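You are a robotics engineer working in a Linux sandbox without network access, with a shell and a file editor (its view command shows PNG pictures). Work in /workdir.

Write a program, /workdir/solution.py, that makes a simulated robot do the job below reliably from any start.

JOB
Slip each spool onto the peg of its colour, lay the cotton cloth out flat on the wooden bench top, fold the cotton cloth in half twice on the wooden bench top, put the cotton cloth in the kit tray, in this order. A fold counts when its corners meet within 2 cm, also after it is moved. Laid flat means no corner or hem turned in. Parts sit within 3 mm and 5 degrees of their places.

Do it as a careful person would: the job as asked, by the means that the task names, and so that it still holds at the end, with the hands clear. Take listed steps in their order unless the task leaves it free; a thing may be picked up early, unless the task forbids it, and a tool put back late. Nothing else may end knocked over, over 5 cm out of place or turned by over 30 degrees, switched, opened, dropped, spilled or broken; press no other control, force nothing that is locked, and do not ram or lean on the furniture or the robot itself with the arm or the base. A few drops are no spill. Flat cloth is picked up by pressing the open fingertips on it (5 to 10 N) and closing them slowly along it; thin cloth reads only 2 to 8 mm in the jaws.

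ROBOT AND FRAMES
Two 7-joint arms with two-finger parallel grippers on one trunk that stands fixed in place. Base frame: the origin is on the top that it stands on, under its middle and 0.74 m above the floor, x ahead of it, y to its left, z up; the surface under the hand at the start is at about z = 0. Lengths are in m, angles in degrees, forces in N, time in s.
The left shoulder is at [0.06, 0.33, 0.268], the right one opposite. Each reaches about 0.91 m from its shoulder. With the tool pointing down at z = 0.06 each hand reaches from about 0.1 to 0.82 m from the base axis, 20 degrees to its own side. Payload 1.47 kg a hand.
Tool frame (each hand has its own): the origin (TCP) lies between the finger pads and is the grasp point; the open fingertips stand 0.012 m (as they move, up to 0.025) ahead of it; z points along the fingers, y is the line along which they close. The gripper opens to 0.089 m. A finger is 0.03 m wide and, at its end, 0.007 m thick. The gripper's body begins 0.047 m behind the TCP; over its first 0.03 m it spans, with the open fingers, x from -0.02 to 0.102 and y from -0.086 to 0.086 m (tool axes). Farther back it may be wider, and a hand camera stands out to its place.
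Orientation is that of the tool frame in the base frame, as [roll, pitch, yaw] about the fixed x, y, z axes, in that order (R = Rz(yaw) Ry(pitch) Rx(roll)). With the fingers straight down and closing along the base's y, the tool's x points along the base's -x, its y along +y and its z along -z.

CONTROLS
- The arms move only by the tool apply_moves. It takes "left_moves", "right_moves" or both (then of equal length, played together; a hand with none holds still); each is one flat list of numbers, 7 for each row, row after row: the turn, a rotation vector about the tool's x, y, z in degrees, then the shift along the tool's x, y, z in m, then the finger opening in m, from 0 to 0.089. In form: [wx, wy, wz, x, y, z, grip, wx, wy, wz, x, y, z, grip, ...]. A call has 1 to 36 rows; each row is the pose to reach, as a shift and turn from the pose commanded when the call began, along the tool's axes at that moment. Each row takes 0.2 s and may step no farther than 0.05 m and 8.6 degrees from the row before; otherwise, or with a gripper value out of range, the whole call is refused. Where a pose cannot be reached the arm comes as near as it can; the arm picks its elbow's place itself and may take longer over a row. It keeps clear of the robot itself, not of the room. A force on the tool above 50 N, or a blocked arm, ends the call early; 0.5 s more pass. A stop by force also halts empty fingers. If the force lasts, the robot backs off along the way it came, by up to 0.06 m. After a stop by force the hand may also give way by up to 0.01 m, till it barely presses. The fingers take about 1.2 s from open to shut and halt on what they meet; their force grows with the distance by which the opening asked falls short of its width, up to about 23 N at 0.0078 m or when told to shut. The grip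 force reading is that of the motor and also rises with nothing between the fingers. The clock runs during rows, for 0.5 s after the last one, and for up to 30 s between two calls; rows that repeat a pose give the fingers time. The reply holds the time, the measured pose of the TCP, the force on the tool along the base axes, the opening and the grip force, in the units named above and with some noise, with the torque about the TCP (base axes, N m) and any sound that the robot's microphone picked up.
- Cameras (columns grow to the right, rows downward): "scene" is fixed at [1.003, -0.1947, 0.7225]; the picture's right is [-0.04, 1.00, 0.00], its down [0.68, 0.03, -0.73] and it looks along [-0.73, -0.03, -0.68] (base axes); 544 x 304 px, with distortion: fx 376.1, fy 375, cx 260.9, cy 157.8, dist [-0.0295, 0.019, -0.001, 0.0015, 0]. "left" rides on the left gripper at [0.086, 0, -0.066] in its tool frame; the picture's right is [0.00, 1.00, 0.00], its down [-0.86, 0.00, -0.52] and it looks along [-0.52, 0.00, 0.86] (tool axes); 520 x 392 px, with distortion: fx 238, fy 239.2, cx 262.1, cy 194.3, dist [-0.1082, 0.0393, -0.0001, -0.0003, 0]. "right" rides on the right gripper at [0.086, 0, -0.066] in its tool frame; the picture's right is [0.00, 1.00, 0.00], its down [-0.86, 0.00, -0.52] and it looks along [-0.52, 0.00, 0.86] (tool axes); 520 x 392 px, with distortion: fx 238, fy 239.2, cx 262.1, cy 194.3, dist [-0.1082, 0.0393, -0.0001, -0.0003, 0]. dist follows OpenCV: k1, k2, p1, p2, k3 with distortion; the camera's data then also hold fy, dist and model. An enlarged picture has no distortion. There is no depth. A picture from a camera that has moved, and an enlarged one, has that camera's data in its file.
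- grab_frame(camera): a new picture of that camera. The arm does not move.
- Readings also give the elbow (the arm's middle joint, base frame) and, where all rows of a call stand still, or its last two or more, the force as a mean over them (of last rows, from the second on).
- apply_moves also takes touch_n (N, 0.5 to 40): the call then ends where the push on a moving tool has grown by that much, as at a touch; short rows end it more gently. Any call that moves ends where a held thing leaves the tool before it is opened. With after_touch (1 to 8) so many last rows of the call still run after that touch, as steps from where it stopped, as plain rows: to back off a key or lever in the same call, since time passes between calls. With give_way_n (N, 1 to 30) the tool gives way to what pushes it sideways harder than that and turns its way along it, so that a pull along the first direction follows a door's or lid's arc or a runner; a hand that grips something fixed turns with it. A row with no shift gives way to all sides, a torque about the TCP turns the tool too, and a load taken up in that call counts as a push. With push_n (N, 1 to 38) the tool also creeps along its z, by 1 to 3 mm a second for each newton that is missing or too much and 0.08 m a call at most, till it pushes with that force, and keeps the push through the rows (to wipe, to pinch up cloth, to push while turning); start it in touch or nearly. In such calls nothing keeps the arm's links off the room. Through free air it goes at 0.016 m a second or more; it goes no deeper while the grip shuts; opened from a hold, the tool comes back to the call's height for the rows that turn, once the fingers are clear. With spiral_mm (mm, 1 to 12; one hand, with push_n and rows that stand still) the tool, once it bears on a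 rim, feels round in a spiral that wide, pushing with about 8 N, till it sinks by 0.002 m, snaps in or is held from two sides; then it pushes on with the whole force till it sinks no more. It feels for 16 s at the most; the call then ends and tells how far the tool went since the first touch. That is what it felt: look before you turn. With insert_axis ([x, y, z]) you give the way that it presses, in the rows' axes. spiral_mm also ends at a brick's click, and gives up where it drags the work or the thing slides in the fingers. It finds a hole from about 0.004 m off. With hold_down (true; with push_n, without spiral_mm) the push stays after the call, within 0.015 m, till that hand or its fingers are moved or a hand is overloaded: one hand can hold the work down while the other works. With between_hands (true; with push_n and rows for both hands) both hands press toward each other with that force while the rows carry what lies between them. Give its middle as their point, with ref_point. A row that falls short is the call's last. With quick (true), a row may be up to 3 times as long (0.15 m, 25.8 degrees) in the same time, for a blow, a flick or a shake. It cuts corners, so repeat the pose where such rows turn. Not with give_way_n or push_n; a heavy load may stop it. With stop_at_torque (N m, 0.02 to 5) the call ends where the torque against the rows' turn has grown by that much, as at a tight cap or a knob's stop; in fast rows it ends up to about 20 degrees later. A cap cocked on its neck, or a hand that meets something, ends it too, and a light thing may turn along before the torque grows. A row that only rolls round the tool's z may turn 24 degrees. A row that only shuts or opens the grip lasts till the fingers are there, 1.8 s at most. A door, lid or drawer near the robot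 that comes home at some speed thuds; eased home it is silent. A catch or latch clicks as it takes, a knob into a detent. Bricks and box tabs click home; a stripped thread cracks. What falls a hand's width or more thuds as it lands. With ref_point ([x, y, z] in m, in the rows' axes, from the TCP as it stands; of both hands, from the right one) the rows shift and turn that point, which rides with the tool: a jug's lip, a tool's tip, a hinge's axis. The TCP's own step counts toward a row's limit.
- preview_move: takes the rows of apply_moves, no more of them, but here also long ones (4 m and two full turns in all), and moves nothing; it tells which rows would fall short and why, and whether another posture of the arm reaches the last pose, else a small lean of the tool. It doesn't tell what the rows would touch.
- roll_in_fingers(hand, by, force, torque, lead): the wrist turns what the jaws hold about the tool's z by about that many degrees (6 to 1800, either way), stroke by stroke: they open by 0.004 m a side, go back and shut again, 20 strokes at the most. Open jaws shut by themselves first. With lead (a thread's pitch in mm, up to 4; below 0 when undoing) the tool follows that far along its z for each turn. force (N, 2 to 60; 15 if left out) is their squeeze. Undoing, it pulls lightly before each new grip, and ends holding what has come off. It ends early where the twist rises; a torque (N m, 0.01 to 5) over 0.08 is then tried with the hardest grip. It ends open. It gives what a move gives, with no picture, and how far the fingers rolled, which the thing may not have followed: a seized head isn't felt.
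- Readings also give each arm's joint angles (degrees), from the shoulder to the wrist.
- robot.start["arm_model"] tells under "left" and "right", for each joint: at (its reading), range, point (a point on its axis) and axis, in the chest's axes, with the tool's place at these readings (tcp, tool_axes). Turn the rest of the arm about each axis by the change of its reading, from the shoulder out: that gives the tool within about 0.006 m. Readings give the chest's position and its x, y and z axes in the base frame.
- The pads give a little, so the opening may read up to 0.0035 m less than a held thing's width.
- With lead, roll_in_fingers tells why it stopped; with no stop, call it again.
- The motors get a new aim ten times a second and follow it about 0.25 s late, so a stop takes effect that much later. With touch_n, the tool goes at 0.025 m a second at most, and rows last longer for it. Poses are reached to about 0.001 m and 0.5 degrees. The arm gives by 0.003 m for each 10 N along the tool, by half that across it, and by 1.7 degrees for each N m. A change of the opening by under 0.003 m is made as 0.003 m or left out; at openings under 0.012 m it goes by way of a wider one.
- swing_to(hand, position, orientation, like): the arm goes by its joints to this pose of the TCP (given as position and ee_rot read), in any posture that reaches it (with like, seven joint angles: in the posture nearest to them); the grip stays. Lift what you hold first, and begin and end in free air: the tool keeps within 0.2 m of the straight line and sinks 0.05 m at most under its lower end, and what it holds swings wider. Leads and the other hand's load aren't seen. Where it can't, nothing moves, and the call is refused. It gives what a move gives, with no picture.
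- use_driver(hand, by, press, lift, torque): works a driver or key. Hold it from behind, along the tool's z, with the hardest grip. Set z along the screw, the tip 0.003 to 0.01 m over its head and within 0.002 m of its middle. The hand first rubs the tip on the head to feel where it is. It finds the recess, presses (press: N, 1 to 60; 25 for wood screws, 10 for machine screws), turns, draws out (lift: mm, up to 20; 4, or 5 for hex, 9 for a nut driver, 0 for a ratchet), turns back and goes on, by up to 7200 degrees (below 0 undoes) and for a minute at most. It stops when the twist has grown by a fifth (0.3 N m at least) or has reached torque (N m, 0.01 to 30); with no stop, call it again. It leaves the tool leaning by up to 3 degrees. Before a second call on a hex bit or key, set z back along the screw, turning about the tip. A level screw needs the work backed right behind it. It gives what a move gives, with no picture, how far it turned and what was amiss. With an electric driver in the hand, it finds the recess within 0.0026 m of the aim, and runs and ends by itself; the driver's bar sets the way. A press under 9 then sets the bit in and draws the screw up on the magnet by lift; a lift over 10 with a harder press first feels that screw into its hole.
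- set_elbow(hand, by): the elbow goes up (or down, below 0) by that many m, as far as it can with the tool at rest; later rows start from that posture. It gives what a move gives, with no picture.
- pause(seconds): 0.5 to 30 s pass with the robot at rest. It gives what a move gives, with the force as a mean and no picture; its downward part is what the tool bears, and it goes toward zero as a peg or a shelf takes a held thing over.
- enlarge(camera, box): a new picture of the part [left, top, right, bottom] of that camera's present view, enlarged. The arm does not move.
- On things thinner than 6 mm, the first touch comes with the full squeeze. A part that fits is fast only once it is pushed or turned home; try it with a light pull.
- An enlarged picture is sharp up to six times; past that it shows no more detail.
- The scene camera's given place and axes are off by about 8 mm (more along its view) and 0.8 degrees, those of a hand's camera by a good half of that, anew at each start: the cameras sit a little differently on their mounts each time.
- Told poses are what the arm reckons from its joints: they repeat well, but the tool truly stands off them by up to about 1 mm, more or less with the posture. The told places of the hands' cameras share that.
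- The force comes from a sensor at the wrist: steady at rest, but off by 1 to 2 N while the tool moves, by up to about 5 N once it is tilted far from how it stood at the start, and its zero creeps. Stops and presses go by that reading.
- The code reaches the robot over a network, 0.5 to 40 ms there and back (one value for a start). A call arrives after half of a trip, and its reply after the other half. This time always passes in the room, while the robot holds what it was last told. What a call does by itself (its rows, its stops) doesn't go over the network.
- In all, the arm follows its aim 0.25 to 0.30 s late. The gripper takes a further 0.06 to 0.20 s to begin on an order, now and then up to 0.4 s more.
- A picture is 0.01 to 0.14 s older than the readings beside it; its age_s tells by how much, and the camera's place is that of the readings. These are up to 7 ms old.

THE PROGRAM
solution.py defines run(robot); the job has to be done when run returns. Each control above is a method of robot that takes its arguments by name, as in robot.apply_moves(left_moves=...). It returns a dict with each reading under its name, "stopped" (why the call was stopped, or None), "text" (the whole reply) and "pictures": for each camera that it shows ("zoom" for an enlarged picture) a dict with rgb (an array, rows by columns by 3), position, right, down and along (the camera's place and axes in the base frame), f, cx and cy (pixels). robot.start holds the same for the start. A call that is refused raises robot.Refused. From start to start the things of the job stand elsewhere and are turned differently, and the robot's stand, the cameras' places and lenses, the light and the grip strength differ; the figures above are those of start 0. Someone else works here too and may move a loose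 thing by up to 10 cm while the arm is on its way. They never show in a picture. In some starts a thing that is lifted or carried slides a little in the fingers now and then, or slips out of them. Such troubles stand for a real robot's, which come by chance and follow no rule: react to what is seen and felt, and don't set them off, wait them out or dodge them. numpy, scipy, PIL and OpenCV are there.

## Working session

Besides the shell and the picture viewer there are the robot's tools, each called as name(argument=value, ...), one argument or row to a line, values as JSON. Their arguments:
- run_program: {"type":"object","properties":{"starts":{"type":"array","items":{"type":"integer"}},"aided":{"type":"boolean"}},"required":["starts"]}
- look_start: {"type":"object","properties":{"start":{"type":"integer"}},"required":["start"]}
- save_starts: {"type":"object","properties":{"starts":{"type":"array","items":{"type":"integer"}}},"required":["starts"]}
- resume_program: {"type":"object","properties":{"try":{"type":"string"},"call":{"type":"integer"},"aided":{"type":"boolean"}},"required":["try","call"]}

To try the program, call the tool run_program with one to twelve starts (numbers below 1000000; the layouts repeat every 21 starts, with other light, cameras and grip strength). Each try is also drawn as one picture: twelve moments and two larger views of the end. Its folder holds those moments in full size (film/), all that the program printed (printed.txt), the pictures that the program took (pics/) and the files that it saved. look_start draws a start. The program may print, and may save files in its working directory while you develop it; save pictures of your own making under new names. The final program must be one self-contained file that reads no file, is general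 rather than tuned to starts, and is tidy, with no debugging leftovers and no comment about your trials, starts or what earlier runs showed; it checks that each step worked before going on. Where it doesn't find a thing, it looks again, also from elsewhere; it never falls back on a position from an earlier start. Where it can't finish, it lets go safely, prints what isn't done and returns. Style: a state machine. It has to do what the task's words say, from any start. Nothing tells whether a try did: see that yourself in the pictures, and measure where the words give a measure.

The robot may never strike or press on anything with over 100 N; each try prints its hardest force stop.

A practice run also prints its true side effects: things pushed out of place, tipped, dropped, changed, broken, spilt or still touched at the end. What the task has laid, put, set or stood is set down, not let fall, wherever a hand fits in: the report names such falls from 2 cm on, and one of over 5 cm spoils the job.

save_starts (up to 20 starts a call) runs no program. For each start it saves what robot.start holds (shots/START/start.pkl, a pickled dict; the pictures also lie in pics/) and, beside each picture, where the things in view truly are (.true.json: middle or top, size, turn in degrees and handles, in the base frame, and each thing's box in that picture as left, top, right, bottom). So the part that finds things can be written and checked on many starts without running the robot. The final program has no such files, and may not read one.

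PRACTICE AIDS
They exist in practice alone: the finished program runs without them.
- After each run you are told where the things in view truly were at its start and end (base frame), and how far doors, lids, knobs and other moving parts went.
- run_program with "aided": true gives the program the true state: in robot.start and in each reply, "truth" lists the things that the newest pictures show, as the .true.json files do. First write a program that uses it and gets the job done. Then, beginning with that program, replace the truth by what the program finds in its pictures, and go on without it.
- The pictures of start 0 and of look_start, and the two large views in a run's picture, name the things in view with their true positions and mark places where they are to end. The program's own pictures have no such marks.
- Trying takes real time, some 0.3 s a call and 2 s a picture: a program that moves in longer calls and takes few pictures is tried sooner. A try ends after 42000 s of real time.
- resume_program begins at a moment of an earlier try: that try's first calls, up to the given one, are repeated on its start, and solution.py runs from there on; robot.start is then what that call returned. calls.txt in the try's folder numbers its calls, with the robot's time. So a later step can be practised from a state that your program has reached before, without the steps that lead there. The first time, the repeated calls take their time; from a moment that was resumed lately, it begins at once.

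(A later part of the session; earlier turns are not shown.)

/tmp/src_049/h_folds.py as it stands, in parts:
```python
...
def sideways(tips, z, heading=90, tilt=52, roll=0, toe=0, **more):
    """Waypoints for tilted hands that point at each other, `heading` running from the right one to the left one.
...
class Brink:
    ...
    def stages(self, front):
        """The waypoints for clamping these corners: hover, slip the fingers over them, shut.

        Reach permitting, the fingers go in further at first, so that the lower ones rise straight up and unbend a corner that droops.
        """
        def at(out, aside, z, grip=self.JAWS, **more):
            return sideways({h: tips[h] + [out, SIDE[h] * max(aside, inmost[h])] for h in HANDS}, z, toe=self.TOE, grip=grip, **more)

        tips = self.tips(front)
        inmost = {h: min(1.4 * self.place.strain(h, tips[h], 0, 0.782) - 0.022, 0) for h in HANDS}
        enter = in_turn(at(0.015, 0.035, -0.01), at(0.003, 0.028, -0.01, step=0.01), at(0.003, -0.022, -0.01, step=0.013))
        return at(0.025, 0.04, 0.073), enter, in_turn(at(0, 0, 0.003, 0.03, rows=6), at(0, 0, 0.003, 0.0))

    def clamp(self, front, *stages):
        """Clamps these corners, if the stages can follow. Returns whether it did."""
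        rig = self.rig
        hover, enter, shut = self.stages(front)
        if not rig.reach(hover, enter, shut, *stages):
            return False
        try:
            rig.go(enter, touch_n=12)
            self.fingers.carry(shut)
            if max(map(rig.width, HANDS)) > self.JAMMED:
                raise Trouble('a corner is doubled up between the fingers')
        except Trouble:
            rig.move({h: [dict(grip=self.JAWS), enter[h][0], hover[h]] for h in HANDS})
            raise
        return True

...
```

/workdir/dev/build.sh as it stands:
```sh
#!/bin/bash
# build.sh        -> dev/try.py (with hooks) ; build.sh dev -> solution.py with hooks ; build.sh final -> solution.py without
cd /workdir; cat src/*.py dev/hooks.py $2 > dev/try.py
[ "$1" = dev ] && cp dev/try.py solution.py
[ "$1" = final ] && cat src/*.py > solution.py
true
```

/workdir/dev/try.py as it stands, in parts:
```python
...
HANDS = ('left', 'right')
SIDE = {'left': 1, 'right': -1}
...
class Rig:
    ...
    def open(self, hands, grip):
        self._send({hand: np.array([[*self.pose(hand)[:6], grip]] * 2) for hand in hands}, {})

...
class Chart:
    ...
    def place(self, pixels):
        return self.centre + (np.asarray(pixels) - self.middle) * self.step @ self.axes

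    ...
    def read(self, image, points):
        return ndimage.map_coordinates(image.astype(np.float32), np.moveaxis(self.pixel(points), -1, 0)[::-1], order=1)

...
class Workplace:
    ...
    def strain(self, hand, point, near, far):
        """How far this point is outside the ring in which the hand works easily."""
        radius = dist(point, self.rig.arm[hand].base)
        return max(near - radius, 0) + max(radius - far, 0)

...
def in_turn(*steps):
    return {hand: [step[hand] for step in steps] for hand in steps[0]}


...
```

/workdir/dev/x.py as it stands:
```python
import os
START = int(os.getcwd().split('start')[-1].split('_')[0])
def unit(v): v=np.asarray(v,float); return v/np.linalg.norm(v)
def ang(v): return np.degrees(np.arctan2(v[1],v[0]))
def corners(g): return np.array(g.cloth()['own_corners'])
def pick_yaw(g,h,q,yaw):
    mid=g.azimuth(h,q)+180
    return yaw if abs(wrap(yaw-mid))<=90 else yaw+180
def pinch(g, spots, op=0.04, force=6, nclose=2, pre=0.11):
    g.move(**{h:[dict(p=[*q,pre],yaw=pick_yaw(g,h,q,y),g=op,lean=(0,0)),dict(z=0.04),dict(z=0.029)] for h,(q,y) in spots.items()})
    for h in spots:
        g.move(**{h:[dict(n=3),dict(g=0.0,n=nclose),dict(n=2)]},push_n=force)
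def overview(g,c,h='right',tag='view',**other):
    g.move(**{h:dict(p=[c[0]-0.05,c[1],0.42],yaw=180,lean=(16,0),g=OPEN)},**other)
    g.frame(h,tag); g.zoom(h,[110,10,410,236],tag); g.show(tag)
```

```bash
cd /workdir; cat src/i_job.py; cat src/g_cloth.py
```

```text
# ---------------------------------------------------------------- the state machine

class Job:
    """Each state is a method that returns the name of the next state; a step with the cloth returns nothing and is followed by 'inspect'."""
    LIMITS = dict(survey=3, mount_spools=12, feel_edge=6, inspect=160, spread=45, haul=40, smooth=16, fold_once=8, bring_out=24,
                  fold_twice=8, turn_round=6, stow=6, finish=2)
    SHAPES = dict(spread=((0.34, 0.38), (0.342, 0.38), 0.014), flat=((0.342, 0.38), (0.342, 0.38), 0.009),
                  puckered=((0.338, 0.38), (0.342, 0.38), 0.014), strip=((0.165, 0.186), (0.34, 0.372), 0.02),
                  packet=((0.16, 0.19), (0.16, 0.192), 0.02), stowed=((0.13, 0.195), (0.155, 0.205), 0.025))
    FOLDED = 'strip', 'packet', 'stowed'
    PATIENCE = 8

    def __init__(self, robot):
        self.rig = Rig(robot)
        self.place = Workplace(self.rig)
        self.fingers = Fingers(self.rig, self.place)
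        self.spreading, self.brink = (part(self.rig, self.place, self.fingers) for part in (Spreading, Brink))
        self.folding, self.stowing = (part(self.rig, self.place, self.fingers, self.brink) for part in (Folding, Stowing))
        self.visits = collections.Counter()
        self.cloth = self.corners = self.ends = None
        self.form, self.failures, self.steps = 'spread', 0, []
        self.done = dict.fromkeys(('spools on their pegs', 'cloth laid quite flat', 'cloth folded twice', 'cloth in the tray'), False)

    def survey(self):
        self.place.survey(aside=0.03 * (self.visits['survey'] - 1))
        return 'mount_spools'

    def mount_spools(self):
        view = self.place.see_tray(wide=self.visits['mount_spools'] > 3)
        tray, spools = self.place.tray, Spools(self.rig, self.place)
        empty = [colour for colour in tray.colours if colour not in tray.filled]
        self.done['spools on their pegs'] = not empty
        if not empty:
            return 'feel_edge'
        if not tray.loose:
            spools.stand_up(view, empty[0])
        while tray.loose:
            spools.mount(tray.loose.pop(0))
        return 'mount_spools'

    def feel_edge(self):
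        self.place.feel_front()
        return 'inspect'

    def inspect(self):
        """Looks at the cloth, checks that it has the form that the step before was to give it, and picks the next step."""
        self.cloth = self.place.see_cloth(0.17 if self.form in ('packet', 'stowed') else 0.25, 0 if self.spreading.laid else None)
        self.place.mind_tray()
        tray, folded = self.place.tray, self.form in self.FOLDED
        overhangs, inside = self.cloth.outline[:, 0].max() > self.rig.front - 0.003, tray.holds(self.cloth.outline)
        if self.form == 'packet' and tray.distance(self.cloth.centre) < 0.04:
            self.form = 'stowed'
        self.corners = self.cloth.rectangle(*self.SHAPES[self.form], droop=0.02 * (overhangs and folded))
        if self.corners is None or self.failures >= 3 or self.form == 'stowed' and not inside:
            if folded:
                self.spreading.expect_layers()
            self.form, self.corners = 'spread', None
        self.done.update({'cloth folded twice': self.form in ('packet', 'stowed'), 'cloth in the tray': inside})
        if self.form == 'stowed':
            return 'finish'
        return self.after_folding() if self.form in self.FOLDED else self.before_folding(overhangs)

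    def before_folding(self, overhangs):
        self.done['cloth laid quite flat'] = self.cloth.rectangle(*self.SHAPES['flat']) is not None
        if overhangs and self.failures < 2 and self.steps[-2:] != ['haul'] * 2 and max(self.spreading.hauls(self.cloth).values()) > -0.03:
            return 'haul'
        return 'spread' if self.corners is None else 'smooth' if self.form == 'spread' else 'fold_once'

    def after_folding(self):
        self.ends = self.brink.ends(self.corners, SIZE if self.form == 'strip' else SIZE / 2)
        if self.steps[-1] == 'fold_twice':
            return 'turn_round'
        if not self.brink.ready(*self.ends, tries=self.steps[-2:].count('bring_out')):
            return 'bring_out'
        return 'fold_twice' if self.form == 'strip' else 'stow'

    def spread(self):
        self.spreading.spread(self.cloth, skip=self.failures % 3)

    def haul(self):
        self.spreading.haul(self.cloth)

    def smooth(self):
        """A small pucker that outlasts many layings and smoothings is put up with."""
        self.spreading.smooth(self.corners, singly=self.failures > 0)
        self.form = 'flat' if self.visits['smooth'] <= 6 else 'puckered'

    def fold_once(self):
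        self.folding.first(self.corners)
        self.form = 'strip'

    def bring_out(self):
        self.brink.bring(*self.ends)

    def fold_twice(self):
        self.folding.second(*self.ends)
        self.form = 'packet'

    def turn_round(self):
        self.stowing.turn_round(*self.ends)

    def stow(self):
        self.stowing.stow(self.ends[1])

    def finish(self):
        self.rig.reach({hand: self.place.parked(hand) for hand in HANDS})
        return 'end'

    def recover(self, state):
        """Lets go of what is held, and returns the state to go on with."""
        early = state in ('survey', 'mount_spools', 'feel_edge')
        with contextlib.suppress(Trouble):
            if early:
                self.rig.rise(HANDS, 0.13)
            else:
                self.failures += 1
                self.fingers.let_go(self.spreading.home())
        return state if early or state == 'finish' else 'inspect'

    def run(self):
        state = 'survey'
        while self.visits[state] < self.LIMITS.get(state, 0) and self.failures < self.PATIENCE:
            self.visits[state] += 1
            try:
                following = getattr(self, state)()
                if following is None:
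                    self.steps.append(state)
                    self.failures = 0
                state = following or 'inspect'
            except Trouble as trouble:
                print(f'{state}: {trouble}')
                state = self.recover(state)
        missing = [part for part, done in self.done.items() if not done]
        print('Not done: ' + ', '.join(missing) if missing else 'The job is done.')


def run(robot):
    Job(robot).run()


# ---------------------------------------------------------------- laying the cloth flat

Grip = collections.namedtuple('Grip', 'cost way state')
Spot = collections.namedtuple('Spot', 'place outward deeper jaws')
Spot.__doc__ = """Where to pinch, the heading from there out over the hem, the shift for a second try, and the opening of the fingers."""


def middle_of(pair):
    return (pair['left'] + pair['right']) / 2


def abreast(middle, heading, span, z, yaws, **more):
    """Waypoints for both hands, `span` apart along `heading` (from right to left); yaws count from that heading."""
    return {h: dict(p=[*(middle + SIDE[h] * towards(heading) * span / 2), z], yaw=heading + yaws[h], **more) for h in HANDS}


def in_turn(*steps):
    return {hand: [step[hand] for step in steps] for hand in steps[0]}


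def both(*ways):
    return {hand: list(ways) for hand in HANDS}


class Fingers:
    """Pinching cloth up from the bench, sliding it along under pressed fingertips, and letting go of it."""
    JAWS = 0.05
    ONE_LAYER = 0.0014
    GLIDE = 0.028

    def __init__(self, rig, place):
        self.rig, self.place = rig, place

    def grips(self, hand, spot, closing, jaws=JAWS, skews=(0,)):
        """The ways to stand the open fingers on this spot, closing along this heading, each with its cost and the arm's state."""
        found, azimuth = [], self.rig.arm[hand].azimuth(spot)
        for side, skew, lean in itertools.product((90, -90), skews, (0, 12, -12, 24, -24)):
            yaw = closing + side + skew
            way = dict(tip=[*(spot + 0.008 * np.sign(lean) * towards(yaw)), 0.008], yaw=yaw, lean=lean * towards(yaw), grip=jaws)
            pose = self.rig.pose_at(hand, way)
            q = self.rig.posture(hand, pose)
            if q is not None:
                found.append(Grip(abs(lean) / 12 + abs(skew) / 12 + abs(wrap(yaw - azimuth - 180)) / 200, way, (pose, q)))
        return found

    def stances(self, grips):
        """The safe ways to use one of these grips for each hand at once, the cheapest for each set of yaws."""
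        rig, found = self.rig, set()
        for picks in sorted(itertools.product(*grips.values()), key=lambda picks: sum(grip.cost for grip in picks)):
            ways = {hand: grip.way for hand, grip in zip(grips, picks)}
            yaws = tuple(way['yaw'] for way in ways.values())
            if yaws not in found and rig.gap_in({hand: grip.state for hand, grip in zip(grips, picks)}) > -0.003:
                state = rig.stance(self.hover(ways))
                if state and rig.can(self.descent(ways), state=state):
                    found.add(yaws)
                    yield ways

    @staticmethod
    def hover(ways):
        return {hand: at_height(way, 0.075, ease=True) for hand, way in ways.items()}

    @staticmethod
    def descent(ways):
        return {hand: [at_height(way, way['tip'][2] + 0.014), way] for hand, way in ways.items()}

    def pinch(self, ways, deeper):
        """From above these waypoints, pinches the cloth up. A hand that stays empty tries again, shifted by `deeper`."""
        rig = self.rig
        for _ in range(3):
            rig.go(self.descent(ways))
            rig.move({h: [dict(rows=5), dict(grip=0.0)] for h in ways}, push_n=7)
            if any(rig.width(h) > 0.018 for h in ways):
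                rig.move({h: [dict(rows=2, grip=rig.width(h) * (rig.width(h) > 0.018)), dict(grip=0.0)] for h in ways}, push_n=7)
            rig.move({h: dict(by=[0, 0, 0.014], grip=0.0, rows=2) for h in ways})
            ways = {h: dict(way, tip=np.add(way['tip'], [*deeper[h], 0]), grip=way['grip'] + 0.006)
                    for h, way in ways.items() if rig.width(h) < self.ONE_LAYER}
            if not ways:
                return
            rig.move({h: [dict(grip=way['grip']), at_height(way, 0.03)] for h, way in ways.items()})
        raise Trouble('the fingers did not get hold of the cloth')

    def carry(self, ways):
        self.rig.go(ways)
        if any(map(self.rig.empty, ways)):
            raise Trouble('the cloth slipped out of the fingers')

    def slide(self, ways, paths, glides=None):
        """Presses the fingertips on the cloth at these waypoints and takes it along the paths. Returns whether they could.

        Glides are made first, just above the cloth.
        """
        rig, hover = self.rig, self.hover(ways)
        descent = {hand: own + (glides[hand] if glides else []) for hand, own in self.descent(ways).items()}
        paths = {hand: [dict(rows=2), *path, dict(rows=2)] for hand, path in paths.items()}
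        off = {hand: [dict(by=[0, 0, 0.02]), dict(z=0.11, ease=True)] for hand in ways}
        stages = descent, paths, off
        if not (rig.reach(hover, *stages) if len(ways) == 2 else self.place.alone(*hover.popitem(), *stages)):
            return False
        rig.go(descent)
        rig.go(paths, push_n=self.press(ways, 5))
        rig.go(off)
        return True

    def press(self, hands, force):
        """Lets the fingertips sink till they bear on the cloth with this force. Returns what the wrists then read, whose zero creeps."""
        rig = self.rig
        zeros = {hand: np.clip(rig.borne(hand), -2, 2) for hand in hands}
        reading = force + float(np.mean(list(zeros.values())))
        for _ in range(5):
            rig.go({hand: dict(rows=4) for hand in hands}, push_n=reading)
            if all(rig.borne(hand) > zero + 0.6 * (reading - zero) for hand, zero in zeros.items()):
                return reading
        raise Trouble('the fingertips do not bear on the cloth')

    def stroke(self, corners, centre, pull=0.0):
        """Strokes a corner for each of these hands outwards, presses it down and pulls it this far. Returns whether they could."""
        out = {h: unit(corner - centre) for h, corner in corners.items()}
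        grips = {h: self.grips(h, corners[h] + (pull - 0.01) * out[h], bearing(out[h]) + 90, 0.0, (0, 60, -60)) for h in out}
        glides, paths = ({h: [dict(by=[*(length * out[h]), 0], step=step)] for h in out} for length, step in ((self.GLIDE, 0.01), (pull, 0.003)))
        alone = ({h: grip.way} for h in out for grip in sorted(grips[h], key=lambda grip: grip.cost))
        return any(self.slide({h: dict(way, by=[*(-(self.GLIDE + pull) * out[h]), 0]) for h, way in ways.items()}, paths, glides)
                   for ways in (self.stances(grips) if len(out) == 2 else alone))

    def let_go(self, home):
        """Lowers whatever cloth is still held onto the bench, opens the fingers and lifts the hands off."""
        rig = self.rig
        shut = [hand for hand in HANDS if rig.grip[hand] < 0.004]

        def attempt(*choices, **options):
            for ways in choices:
                with contextlib.suppress(Trouble):
                    return rig.move({hand: ways for hand in shut}, **options)

        if shut:
            middle = np.mean([rig.position(hand) for hand in shut], axis=0)
            if middle[2] > 0.12:
                attempt(*([dict(by=[*(share * (home - middle[:2])), 0], ease=True), dict(z=0.08, ease=True)] for share in (1, 0.5, 0)))
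            attempt(dict(z=0.036, step=0.005, ease=True), touch_n=5)
            rig.open(shut, 0.02)
            for hand in shut:
                with contextlib.suppress(Trouble):
                    rig.move({hand: dict(by=-0.04 * rig.axes(hand)[:, 2])})
        rig.rise(HANDS, 0.12)


class Spreading:
    """Hangs the cloth from the corners of a hem and draws it onto the bench till that hem is past the front edge.

    Let go there, the hem falls open by its own weight; then the cloth is slid back onto the bench.
    """
    TAUT = 0.327
    BEYOND = 0.023
    DEPTH = SIZE + 0.014
    THIN = 0.04

    def __init__(self, rig, place, fingers):
        self.rig, self.place, self.fingers = rig, place, fingers
        self.laid = self.drawn = False
        self.area, self.stale = 0.0, 0
        self.dice = np.random.default_rng(0)

    def lanes(self):
        return self.place.lanes(self.DEPTH, SIZE / 2)

    def home(self):
        return np.array([self.rig.front - self.DEPTH / 2, self.lanes()[0]])

    def expect_layers(self):
        """After a fold that failed, the corners of the outline are several layers thick, so a fresh grip comes first."""
        self.area, self.stale = SIZE ** 2, 4

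    @staticmethod
    def spot(corner, first):
        """The spot for the first or the second corner of a hem."""
        bisector, turn = bearing(corner.inward + corner.onward), 45 if first else -45
        inset = 0.014 if corner.clean > 0.4 else 0.022
        return Spot(corner.place + inset * towards(bisector - turn) + (Fingers.JAWS / 2 + 0.005) * towards(bisector + turn),
                    bisector + turn + 180, 0.005 * towards(bisector), Fingers.JAWS)

    def top_layer(self, cloth):
        """Two spots some way apart within the outline, for light pinches that take only what lies on top."""
        inner = cloth.inner(0.022)
        axis = np.linalg.eigh(np.cov(cloth.outline.T))[1][:, 1]
        for turn in (0, 40, -40) if len(inner) else ():
            along, aside = towards(bearing(axis) + turn), self.dice.uniform(-0.06, 0.06)
            places = [inner[np.linalg.norm(inner - cloth.centre - aside * perp(along) - k * along, axis=1).argmin()] for k in (-0.115, 0.115)]
            yield [Spot(place, bearing(along) - 90, 0.004 * unit(cloth.centre - place), self.THIN) for place in places]

    def choices(self, cloth):
        """Pairs of spots to hang the cloth from, as (worth, first, second), the best first.

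        A nearly flat cloth is taken by its worst corners. The longer it has not opened up, the more a fresh grip is worth.
        """
        def sideways(a, b):
            forward, sideward = perp(unit(a.place - b.place))
            return 0.3 * self.laid * (abs(sideward) - max(forward, 0))

        nearly = cloth.area > (0.85 if self.stale else 0.96) * SIZE ** 2
        hems = nearly and cloth.flawed_hems() or cloth.hems()
        pairs = [(worth + sideways(a, b), self.spot(a, True), self.spot(b, False)) for worth, a, b in hems]
        if self.stale and not nearly:
            pairs += [(1 + 0.6 * self.stale, *spots) for spots in self.top_layer(cloth)]
        return sorted((pair for pair in pairs if max(spot.place[0] for spot in pair[1:]) < self.rig.front - 0.005), key=lambda pair: -pair[0])

    def spread(self, cloth, skip):
        """Lays the cloth by the likeliest pair of spots; if both hands cannot get at it, draws one corner nearer."""
        self.stale = 0 if cloth.area > self.area + 0.01 else self.stale + 1
        self.area = cloth.area
        pairs = self.choices(cloth)
        for worth, a, b in pairs[skip:7]:
            if self.drawn or self.laid or skip or worth > pairs[0][0] - 0.25:
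                if dist(a.place, b.place) > 0.15 and any(self.lay_by(*share) for share in self.shares(a, b)):
                    self.stale = -1 if a.jaws == self.THIN else self.stale
                    return
        home, pulls = self.home(), []
        for _, a, b in sorted(cloth.hems(), key=lambda hem: -hem[0])[:1]:
            ends = self.shares(a, b)[0][1]
            for hand in sorted(HANDS, key=lambda h: -self.awkward(h, ends[h].place)):
                pulls.append((ends[hand], ends[hand] is a, home + [-0.02, 0.14 * SIDE[hand]]))
        pulls += [(corner, True, home) for corner in sorted(cloth.corners(), key=lambda corner: -corner.clean)]
        pulls.sort(key=lambda pull: unit(pull[2] - pull[0].place) @ unit(pull[0].place - cloth.centre) < -0.1)
        if not any(self.draw(*pull) for pull in pulls if pull[0].place[0] < self.rig.front):
            raise Trouble('no corner of the cloth is in reach')

    def awkward(self, hand, place):
        return self.place.strain(hand, place, 0.26, 0.6) + self.place.strain(OTHER[hand], place, 0.28, np.inf)

    @staticmethod
    def shares(a, b):
        """The ways to share out the ends of a hem between the hands, each with the heading that the hem then faces."""
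        leftwards = unit(b.place - a.place)[1]
        ways = [(leftwards + 0.35, 0, dict(left=b, right=a)), (-leftwards - 0.35, 180, dict(left=a, right=b))]
        return [way[1:] for way in sorted(ways, key=lambda way: -way[0]) if way[0] > -0.95]

    def hoist(self, ways, middle, span, yaws):
        """From these pinches up into the hang, turning the line between the hands on the way."""
        tips = {h: np.array(ways[h]['tip'][:2]) for h in HANDS}
        heading = 90 + wrap(bearing(tips['left'] - tips['right']) - 90)
        first, last = np.array([*middle_of(tips), heading, dist(*tips.values())]), np.array([*middle, 90, span])
        steps = [{h: dict(z=0.1, grip=0.0, ease=True) for h in HANDS}]
        for share in np.linspace(0, 1, 3 + int(abs(heading - 90) / 40))[1:]:
            x, y, turned, apart = first + share * (last - first)
            own = {h: yaws[h] - (1 - share) * wrap(yaws[h] + heading - ways[h]['yaw']) for h in HANDS}
            steps.append(abreast(np.array([x, y]), turned, apart, 0.1 + 0.275 * share ** 0.6, own, lean=(0, 0), ease=True))
        return in_turn(*steps)

    def lay_by(self, facing, spots):
        """Lays the cloth by these two spots. Returns whether the hands could get at them.

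        Only a cloth that hangs wide and long is let go past the edge: a bunched one could pull itself off the bench.
        """
        rig, fingers = self.rig, self.fingers
        span = np.clip(dist(spots['left'].place, spots['right'].place) - 0.008, 0.155, 0.29)
        grips = {h: fingers.grips(h, spot.place, spot.outward, spot.jaws, (0, 25, -25)) for h, spot in spots.items()}
        stretch = {'left': dict(by=[0, 0.345 - span, 0], ease=True)}
        off = both(dict(grip=0.03, rows=3), dict(by=[0.012, 0, 0.035], step=0.015), dict(z=0.11, ease=True))
        for ways, lane in ((ways, lane) for ways in itertools.islice(fingers.stances(grips), 14) for lane in self.lanes()[:7:3]):
            yaws = {h: ways[h]['yaw'] + facing - spots[h].outward - 90 for h in HANDS}
            hang = self.hoist(ways, [rig.front - 0.27, lane + (span - self.TAUT) / 2], span, yaws)
            stages = fingers.descent(ways), hang, stretch, self.lay_path(lane, yaws, self.TAUT, self.BEYOND), off
            if rig.reach(fingers.hover(ways), *stages):
                break
        else:
            return False
        fingers.pinch(ways, {h: spot.deeper for h, spot in spots.items()})
        fingers.carry(hang)
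        for force in (1.2, 2.5):
            if span < 0.3:
                rig.move({'left': dict(by=[0, 0.345 - span, 0], ease=True)}, touch_n=force)
                span = dist(rig.position('left'), rig.position('right'))
        ample = span * self.depth(span, yaws) > 0.65 * SIZE ** 2 or span > 0.32 and self.area > 0.55 * SIZE ** 2
        ends = (self.BEYOND, -0.07) if ample else (-0.07, -0.12)
        paths = [self.lay_path(lane, yaws, span - 0.003, beyond, lean) for beyond in ends for lean in (22, 10)]
        fingers.carry(next((path for path in paths if rig.can(path, off)), paths[0]))
        rig.move(off)
        self.place.cloth_at, self.laid, self.drawn = np.array([rig.front - 0.15, lane]), True, False
        return True

    def depth(self, span, yaws):
        """How far down the held cloth hangs. If the fixed camera sees it edge on, it is first turned towards that camera."""
        def turned(angle):
            centre = middle[:2] + [span / 2 * abs(towards(angle)[1]), 0]
            return abreast(centre, 90 + angle, span - 0.004, 0.375, yaws, lean=(0, 0), step=0.02, ease=True)

        rig, view = self.rig, self.place.eyes.scene()
        middle = middle_of({h: rig.position(h) for h in HANDS})
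        aside = bearing(view.position - middle)
        for angle in np.copysign((40, 30, 20), aside) if 60 < abs(aside) < 125 else ():
            if rig.can(turned(angle), turned(0)):
                self.fingers.carry(in_turn(turned(angle), dict.fromkeys(HANDS, dict(rows=8))))
                view = self.place.eyes.scene()
                break
        return hanging_depth(view, *(rig.position(h) + fingertips(rig.pose(h)) for h in HANDS))

    def lay_path(self, lane, yaws, span, beyond, lean=22):
        """From the hang down onto the bench, till the fingertips are this far beyond its front edge."""
        def at(x, z, lean, **more):
            return abreast(np.array([x, lane]), 90, span, z, yaws, lean=(lean, 0), ease=True, **more)

        end = self.rig.front + beyond - 0.009
        start = max(end - 0.345, 0.285)
        return in_turn(at(start, 0.365, 0, step=0.025), at(start, 0.365, 0, rows=6), at(start + 0.02, 0.335, 0, step=0.02),
                       at(start + 0.07, 0.305, 0, step=0.025), at(end - 0.03, 0.075, lean, step=0.035), at(end, 0.032, lean, step=0.015))

    def draw(self, corner, first, target):
        """Draws a corner towards the target with one hand."""
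        rig, fingers = self.rig, self.fingers
        inward = unit(corner.inward + corner.onward)
        spots = [self.spot(corner, first)[:2], self.spot(corner, not first)[:2], (corner.place + 0.03 * inward, bearing(inward) + 90)]
        t = unit(target - corner.place)
        end = corner.place + t * np.clip(0.6 * dist(target, corner.place), 0.1, 0.28)
        turn = np.clip(wrap(bearing(t) - bearing(-inward)), -50, 50)
        options = [(grip.cost + 0.5 * rank, hand, grip.way) for rank, spot in enumerate(spots) for hand in HANDS for grip in fingers.grips(hand, *spot)]
        for (_, hand, way), share in itertools.product(sorted(options, key=lambda option: option[0]), (1, 0)):
            yaw = way['yaw'] + share * turn
            path = {hand: [dict(z=0.07, grip=0.0, step=0.02, ease=True),
                           dict(p=[*(end - 0.04 * t), 0.07], yaw=yaw, lean=(0, 0), step=0.025, ease=True),
                           dict(p=[*end, 0.031], step=0.02, ease=True)]}
            if self.place.alone(hand, fingers.hover({hand: way})[hand], fingers.descent({hand: way}), path):
                fingers.pinch({hand: way}, {hand: 0.005 * inward})
                rig.go(path)
                rig.move({hand: [dict(grip=0.025, rows=2), dict(z=0.11, ease=True)]})
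                self.place.cloth_at, self.laid, self.drawn = (self.place.cloth_at + end) / 2, False, True
                return True
        return False

    def hauls(self, cloth):
        """How far each of the rear corners has to go back for the whole cloth to fit on the bench."""
        ahead = np.array([cloth.outline[np.argmax(cloth.outline @ [-1, SIDE[h]]), 0] for h in HANDS]) - self.rig.front + self.DEPTH
        return dict(zip(HANDS, ahead if np.ptp(ahead) < 0.04 else [ahead.mean()] * 2))

    def haul(self, cloth):
        """Slides a cloth that hangs over the front edge back onto the bench, by its rear corners."""
        rig, shifts = self.rig, self.hauls(cloth)
        extra = max(0.015 - min(shifts.values()), 0)
        for inset, turn in itertools.product((0.025, 0.045), (0, 60, -60)):
            inner, ways, paths = cloth.inner(inset), {}, {}
            for h in HANDS if len(inner) else ():
                spot, by = inner[np.argmax(inner @ [-1, SIDE[h]])], [-shifts[h] - extra, 0.002 * SIDE[h]]
                yaw = rig.arm[h].azimuth(spot) + 180 + SIDE[h] * turn
                leans = [rig.arm[h].ease(np.array([*place, 0.03, yaw, 0, 0, 0]), 21)[4:6] for place in (spot, spot + by)]
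                ways[h] = dict(tip=[*spot, 0.008], yaw=yaw, lean=max(leans, key=np.linalg.norm), grip=0.012)
                paths[h] = [dict(by=[*by, 0], step=0.008)]
            if ways and any(self.fingers.slide({h: ways[h] for h in hands}, {h: paths[h] for h in hands})
                            for hands in [HANDS] + [[h] for h in HANDS] * (inset > 0.03 and turn < 0)):
                self.place.cloth_at = self.place.cloth_at - [sum(shifts.values()) / 4, 0]
                return
        raise Trouble('the rear of the cloth is out of reach')

    def smooth(self, corners, singly):
        """Strokes the curl out of the corners, if possible two at a time. Those of the shorter diagonal are drawn apart, to square the cloth."""
        long, short = sorted((corners[::2], corners[1::2]), key=lambda ends: -dist(*ends))
        for ends, pull in ((long, 0.0), (short, min(0.7 * (dist(*long) - dist(*short)) + 0.002, 0.012))):
            ends = sorted(ends, key=lambda corner: -corner[1])
            if singly or not self.fingers.stroke(dict(zip(HANDS, ends)), corners.mean(0), pull):
                for corner in ends:
                    any(self.fingers.stroke({hand: corner}, corners.mean(0)) for hand in HANDS[::-1])
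```

```bash
cd /workdir; cat /tmp/expC.py; cat dev/resume.py; grep -h "CLAMP" runs/049_start*/log.txt | head -60; for r in 050 051; do ls -d runs/${r}_*; done
```

```text
def _stages(self, front):
    def at(out, aside, z, grip=self.JAWS, **more):
        return sideways({h: tips[h] + [out, SIDE[h] * max(aside, inmost[h])] for h in HANDS}, z, toe=self.TOE, grip=grip, **more)
    tips = self.tips(front)
    inmost = {h: min(1.4 * self.place.strain(h, tips[h], 0, 0.782) - DEEPER, 0) for h in HANDS}
    log('INMOST', mm(list(inmost.values())))
    enter = in_turn(at(0.015, 0.035, -0.01), at(0.003, 0.028, -0.01, step=0.01), at(X0, -DEEPER, -0.01, step=0.013))
    return at(0.025, 0.04, 0.073), enter, in_turn(at(X1, 0, Z1, G1, rows=6), at(0, 0, 0.003, 0.0))
Brink.stages = _stages

def run(robot):
    job = resumed(robot, FOLDER); job.form = 'packet'; job.steps = ['bring_out']
    job.brink.sides = dict(left=0.177, right=0.177)
    carry = Fingers.carry
    def carry2(self, ways):
        carry(self, ways)
        if len(ways['left']) == 2: self.place.eyes.wide('left'); show('clamped')
    Fingers.carry = carry2
    log(job.inspect()); job.stow(); job.inspect()


def resumed(robot, folder):
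    """A Job for a resumed try, with what the earlier try had found."""
    import glob
    s0 = pickle.load(open(f'/workdir/shots/{START % 21}/start.pkl', 'rb'))
    for k in ('arm_model', 'chest position'):
        if k not in robot.start: robot.start[k] = s0[k]
    if 'left_position' not in robot.start: robot.start.update({k: v for k, v in robot.pause(seconds=0.5).items() if k != 'pictures'})
    job = Dev.job = Job(robot); place = job.place; L = open(folder + '/log.txt').read().split('\n')
    line = [l for l in L if l.startswith('SURVEY')][0]
    job.rig.front, job.rig.right_edge = float([l for l in L if l.startswith('FRONT')][0].split()[1]), int(line.split()[4]) / 1000
    for h in HANDS:
        x = pickle.load(open(sorted(glob.glob(folder + f'/k*_{h}.pkl'))[-1], 'rb'))
        place.eyes.fix[h], place.eyes.wood[h] = x['fix'], x['wood']
        place.eyes.wide(h)
    spools = [l for l in L if l.startswith('SPOOLS')][-1]
    pegs = np.array(eval(spools.split('pegs')[1])) / 1000
    place.tray = Tray(pegs, eval(spools.split('filled')[1].split('pegs')[0]), np.array(eval(line.split('tray')[1].split('cloth')[0])) / 1000 - pegs.mean(0))
    place.cloth_at = np.array(Dev.cloth['centre'][:2]); job.spreading.laid = True; job.steps = ['haul'] * 2
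    return job
CLAMP (True, {'right': [645, -145], 'left': [639, 31]}, [(0.0024, 21.8), (0.0024, 21.5)])
CLAMP (True, {'right': [648, -144], 'left': [647, 31]}, [(0.0041, 21.9), (0.0035, 22.4)])
CLAMP (True, {'right': [642, -146], 'left': [642, 30]}, [(0.0023, 27.5), (0.0021, 28.0)])
CLAMP (True, {'right': [645, -143], 'left': [648, 32]}, [(0.0036, 28.0), (0.0032, 27.9)])
CLAMP (True, {'right': [646, -145], 'left': [641, 31]}, [(0.002, 27.7), (0.002, 28.0)])
CLAMP (True, {'right': [648, -148], 'left': [647, 31]}, [(0.0033, 27.6), (0.0033, 27.7)])
CLAMP (True, {'right': [644, -160], 'left': [640, 13]}, [(0.0025, 21.8), (0.0029, 21.3)])
CLAMP (True, {'right': [646, -157], 'left': [646, 15]}, [(0.0032, 21.3), (0.0032, 22.1)])
CLAMP (True, {'right': [646, -144], 'left': [641, 33]}, [(0.0023, 27.5), (0.0023, 27.5)])
CLAMP (True, {'right': [647, -140], 'left': [647, 35]}, [(0.003, 27.9), (0.003, 27.9)])
CLAMP (True, {'right': [643, -147], 'left': [640, 30]}, [(0.0021, 27.9), (0.0023, 27.7)])
CLAMP (False, arms(15, 23)-0)
CLAMP (False, arms(3, 16)-74)
CLAMP (False, arms(15, 23)0)
CLAMP (False, arms(3, 16)-62)
CLAMP (False, arms(15, 23)-7)
CLAMP (False, arms(3, 16)-74)
CLAMP (False, arms(15, 23)-6)
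CLAMP (False, arms(3, 16)-62)
CLAMP (True, {'right': [645, -138], 'left': [645, 36]}, [(0.0032, 27.8), (0.0032, 27.7)])
CLAMP (True, {'right': [593, -250], 'left': [591, -74]}, [(0.0024, 24.3), (0.0028, 23.9)])
CLAMP (False, lwall-15)
CLAMP (False, lwall-58)
CLAMP (True, {'right': [599, -231], 'left': [595, -55]}, [(0.0035, 24.1), (0.0038, 23.8)])
CLAMP (True, {'right': [644, -146], 'left': [642, 30]}, [(0.0024, 23.7), (0.0024, 23.4)])
CLAMP (True, {'right': [647, -142], 'left': [647, 32]}, [(0.0036, 24.2), (0.0036, 23.9)])
CLAMP (True, {'right': [642, -148], 'left': [643, 26]}, [(0.0023, 25.3), (0.0021, 26.3)])
CLAMP (True, {'right': [645, -142], 'left': [647, 35]}, [(0.0032, 25.8), (0.0036, 26.1)])
CLAMP (True, {'right': [643, -148], 'left': [644, 28]}, [(0.0023, 27.7), (0.0027, 28.0)])
CLAMP (True, {'right': [647, -141], 'left': [648, 33]}, [(0.003, 28.2), (0.003, 27.8)])
CLAMP (False, l23spool-2)
CLAMP (False, l23spool-1)
CLAMP (False, l23spool-0)
CLAMP (True, {'right': [642, -369], 'left': [643, -193]}, [(0.0025, 27.8), (0.002, 27.7)])
CLAMP (True, {'right': [644, -366], 'left': [646, -192]}, [(0.0036, 27.8), (0.0031, 27.3)])
CLAMP (True, {'right': [645, -145], 'left': [642, 32]}, [(0.0023, 23.0), (0.0023, 23.4)])
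CLAMP (False, arms(15, 22)11)
CLAMP (False, r7pole-3)
CLAMP (True, {'right': [646, -144], 'left': [646, 31]}, [(0.0036, 23.4), (0.0036, 23.1)])
runs/050_start171
runs/051_start171
```

```bash
cd /workdir; python3 - <<'E'
p='src/h_folds.py'; s=open(p).read()
a=s.index('        Reach permitting, the fingers go in further'); b=s.index('    def clamp(')
s=s[:a]+'''        As far as the reach allows, the fingers go in deep at first, and the lower ones sweep outwards as they rise, to unbend a corner that droops.
        """
        def at(out, aside, z, grip=self.JAWS, optional=False, **more):
            shifts = {h: np.array([out, SIDE[h] * aside]) * (spare[h] if optional else 1) for h in HANDS}
            return sideways({h: tips[h] + shifts[h] for h in HANDS}, z, toe=self.TOE, grip=grip, **more)

        tips = self.tips(front)
        spare = {h: max(1 - self.place.strain(h, tips[h], 0, 0.775) / 0.023, 0) for h in HANDS}
        enter = in_turn(at(0.015, 0.035, -0.01), at(0.003, 0.028, -0.01, step=0.01), at(0, -0.032, -0.01, optional=True, step=0.013))
        return at(0.025, 0.04, 0.073), enter, in_turn(at(0.009, 0, 0.003, 0.03, optional=True, rows=6), at(0, 0, 0.003, 0.0))

'''+s[b:]
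open(p,'w').write(s)
E
sed -n 76,95p src/h_folds.py; dev/build.sh x; time dev/dryall.sh $(seq 0 20) 63 84
```

```text
        spot = end - inset * run
        slant = abs((front['left'] - front['right']) @ run)
        shift = self.wanted(length) + max(slant / 2 - 0.003, 0) - out + inset * (run[0] - 1)
        for hand, yaw in itertools.product(HANDS[::-1], (180, 90, 270)):
            way = dict(tip=[*spot, 0.012], yaw=yaw + bearing(run), lean=(0, 0), grip=OPEN)
            if self.fingers.slide({hand: way}, {hand: [dict(by=[shift, 0, 0], yaw=yaw, step=0.006, rows=4)]}):
                self.place.cloth_at = self.place.cloth_at + [shift, 0]
                return
        raise Trouble('the end of the cloth is out of reach')

    def tips(self, front):
        return {h: np.array([self.rig.front + self.FINGER_LINE, front[h][1] - SIDE[h] * self.DEEP]) for h in HANDS}

    def stages(self, front):
        """The waypoints for clamping these corners: hover, slip the fingers over them, shut.

        As far as the reach allows, the fingers go in deep at first, and the lower ones sweep outwards as they rise, to unbend a corner that droops.
        """
        def at(out, aside, z, grip=self.JAWS, optional=False, **more):
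            shifts = {h: np.array([out, SIDE[h] * aside]) * (spare[h] if optional else 1) for h in HANDS}
0 VMME.Sd.S.h.m.1.b.2.r.b.T.F sim 353.3 cpu 20 The job is done.
1 VMME.S.h.m.1.b.2.r.b.T.F sim 326.8 cpu 19 The job is done.
2 VMME.S.h.m.1.b.2.r.b.T.F sim 322.0 cpu 20 The job is done.
3 VMME.Sd.S.h.m.1.b.2.r.b.T.F sim 345.5 cpu 21 The job is done.
4 VMME.S.h.m.1.b.2.r.b.T.F sim 327.0 cpu 20 The job is done.
5 VMME.Sd.S.h.m.1.b.2.r.b.T.F sim 359.7 cpu 22 The job is done.
6 VMME.Sd.S.h.m.1.b.2.r.b.T.F sim 358.7 cpu 24 The job is done.
7 VMME.S.h.m.1.b.2.r.b.T.F sim 337.1 cpu 18 The job is done.
8 VMME.S.h.m.1.b.2.r.b.T.F sim 314.4 cpu 18 The job is done.
9 VMME.S.h.m.1.b.2.r.b.T.F sim 328.9 cpu 18 The job is done.
10 VMME.S.h.m.1.b.2.r.b.T.F sim 329.7 cpu 19 The job is done.
11 VMME.Sd.S.h.m.1.b.2.r.b.T.F sim 355.4 cpu 20 The job is done.
12 VMME.S.h.m.1.b.2.r.b.T.F sim 330.7 cpu 17 The job is done.
13 VMME.S.h.m.1.b.2.r.b.T.F sim 327.3 cpu 20 The job is done.
14 VMME.S.h.m.1.b.2.r.b.T.F sim 321.6 cpu 16 The job is done.
15 VMME.S.h.m.1.b.2.r.b.T.F sim 337.0 cpu 20 The job is done.
16 VMME.S.h.m.1.b.2.r.b.T.F sim 321.0 cpu 16 The job is done.
17 VMME.S.h.m.1.b.2.r.b.T.F sim 349.5 cpu 15 The job is done.
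18 VMME.S.h.m.1.b.2.r.b.T.F sim 328.4 cpu 18 The job is done.
19 VMME.S.h.m.1.b.2.r.b.T.F sim 326.5 cpu 16 The job is done.
20 VMME.S.h.m.1.b.2.r.b.T.F sim 320.8 cpu 16 The job is done.
63 VMME.Sd.S.h.m.1.b.2.r.b.T.F sim 359.2 cpu 18 The job is done.
84 VMME.Sd.S.h.m.1.b.2.r.b.T.F sim 353.1 cpu 17 The job is done.
real	3m47.255s
user	6m51.881s
sys	0m10.329s
```

```bash
cd /workdir; dev/build.sh dev /tmp/x.py; python3 -c "import ast;ast.parse(open('solution.py').read())"; tail -2 solution.py; cp -r src /tmp/src_052
```

```text
Fingers.carry = _carry3
MAX_REAL = 4200
```

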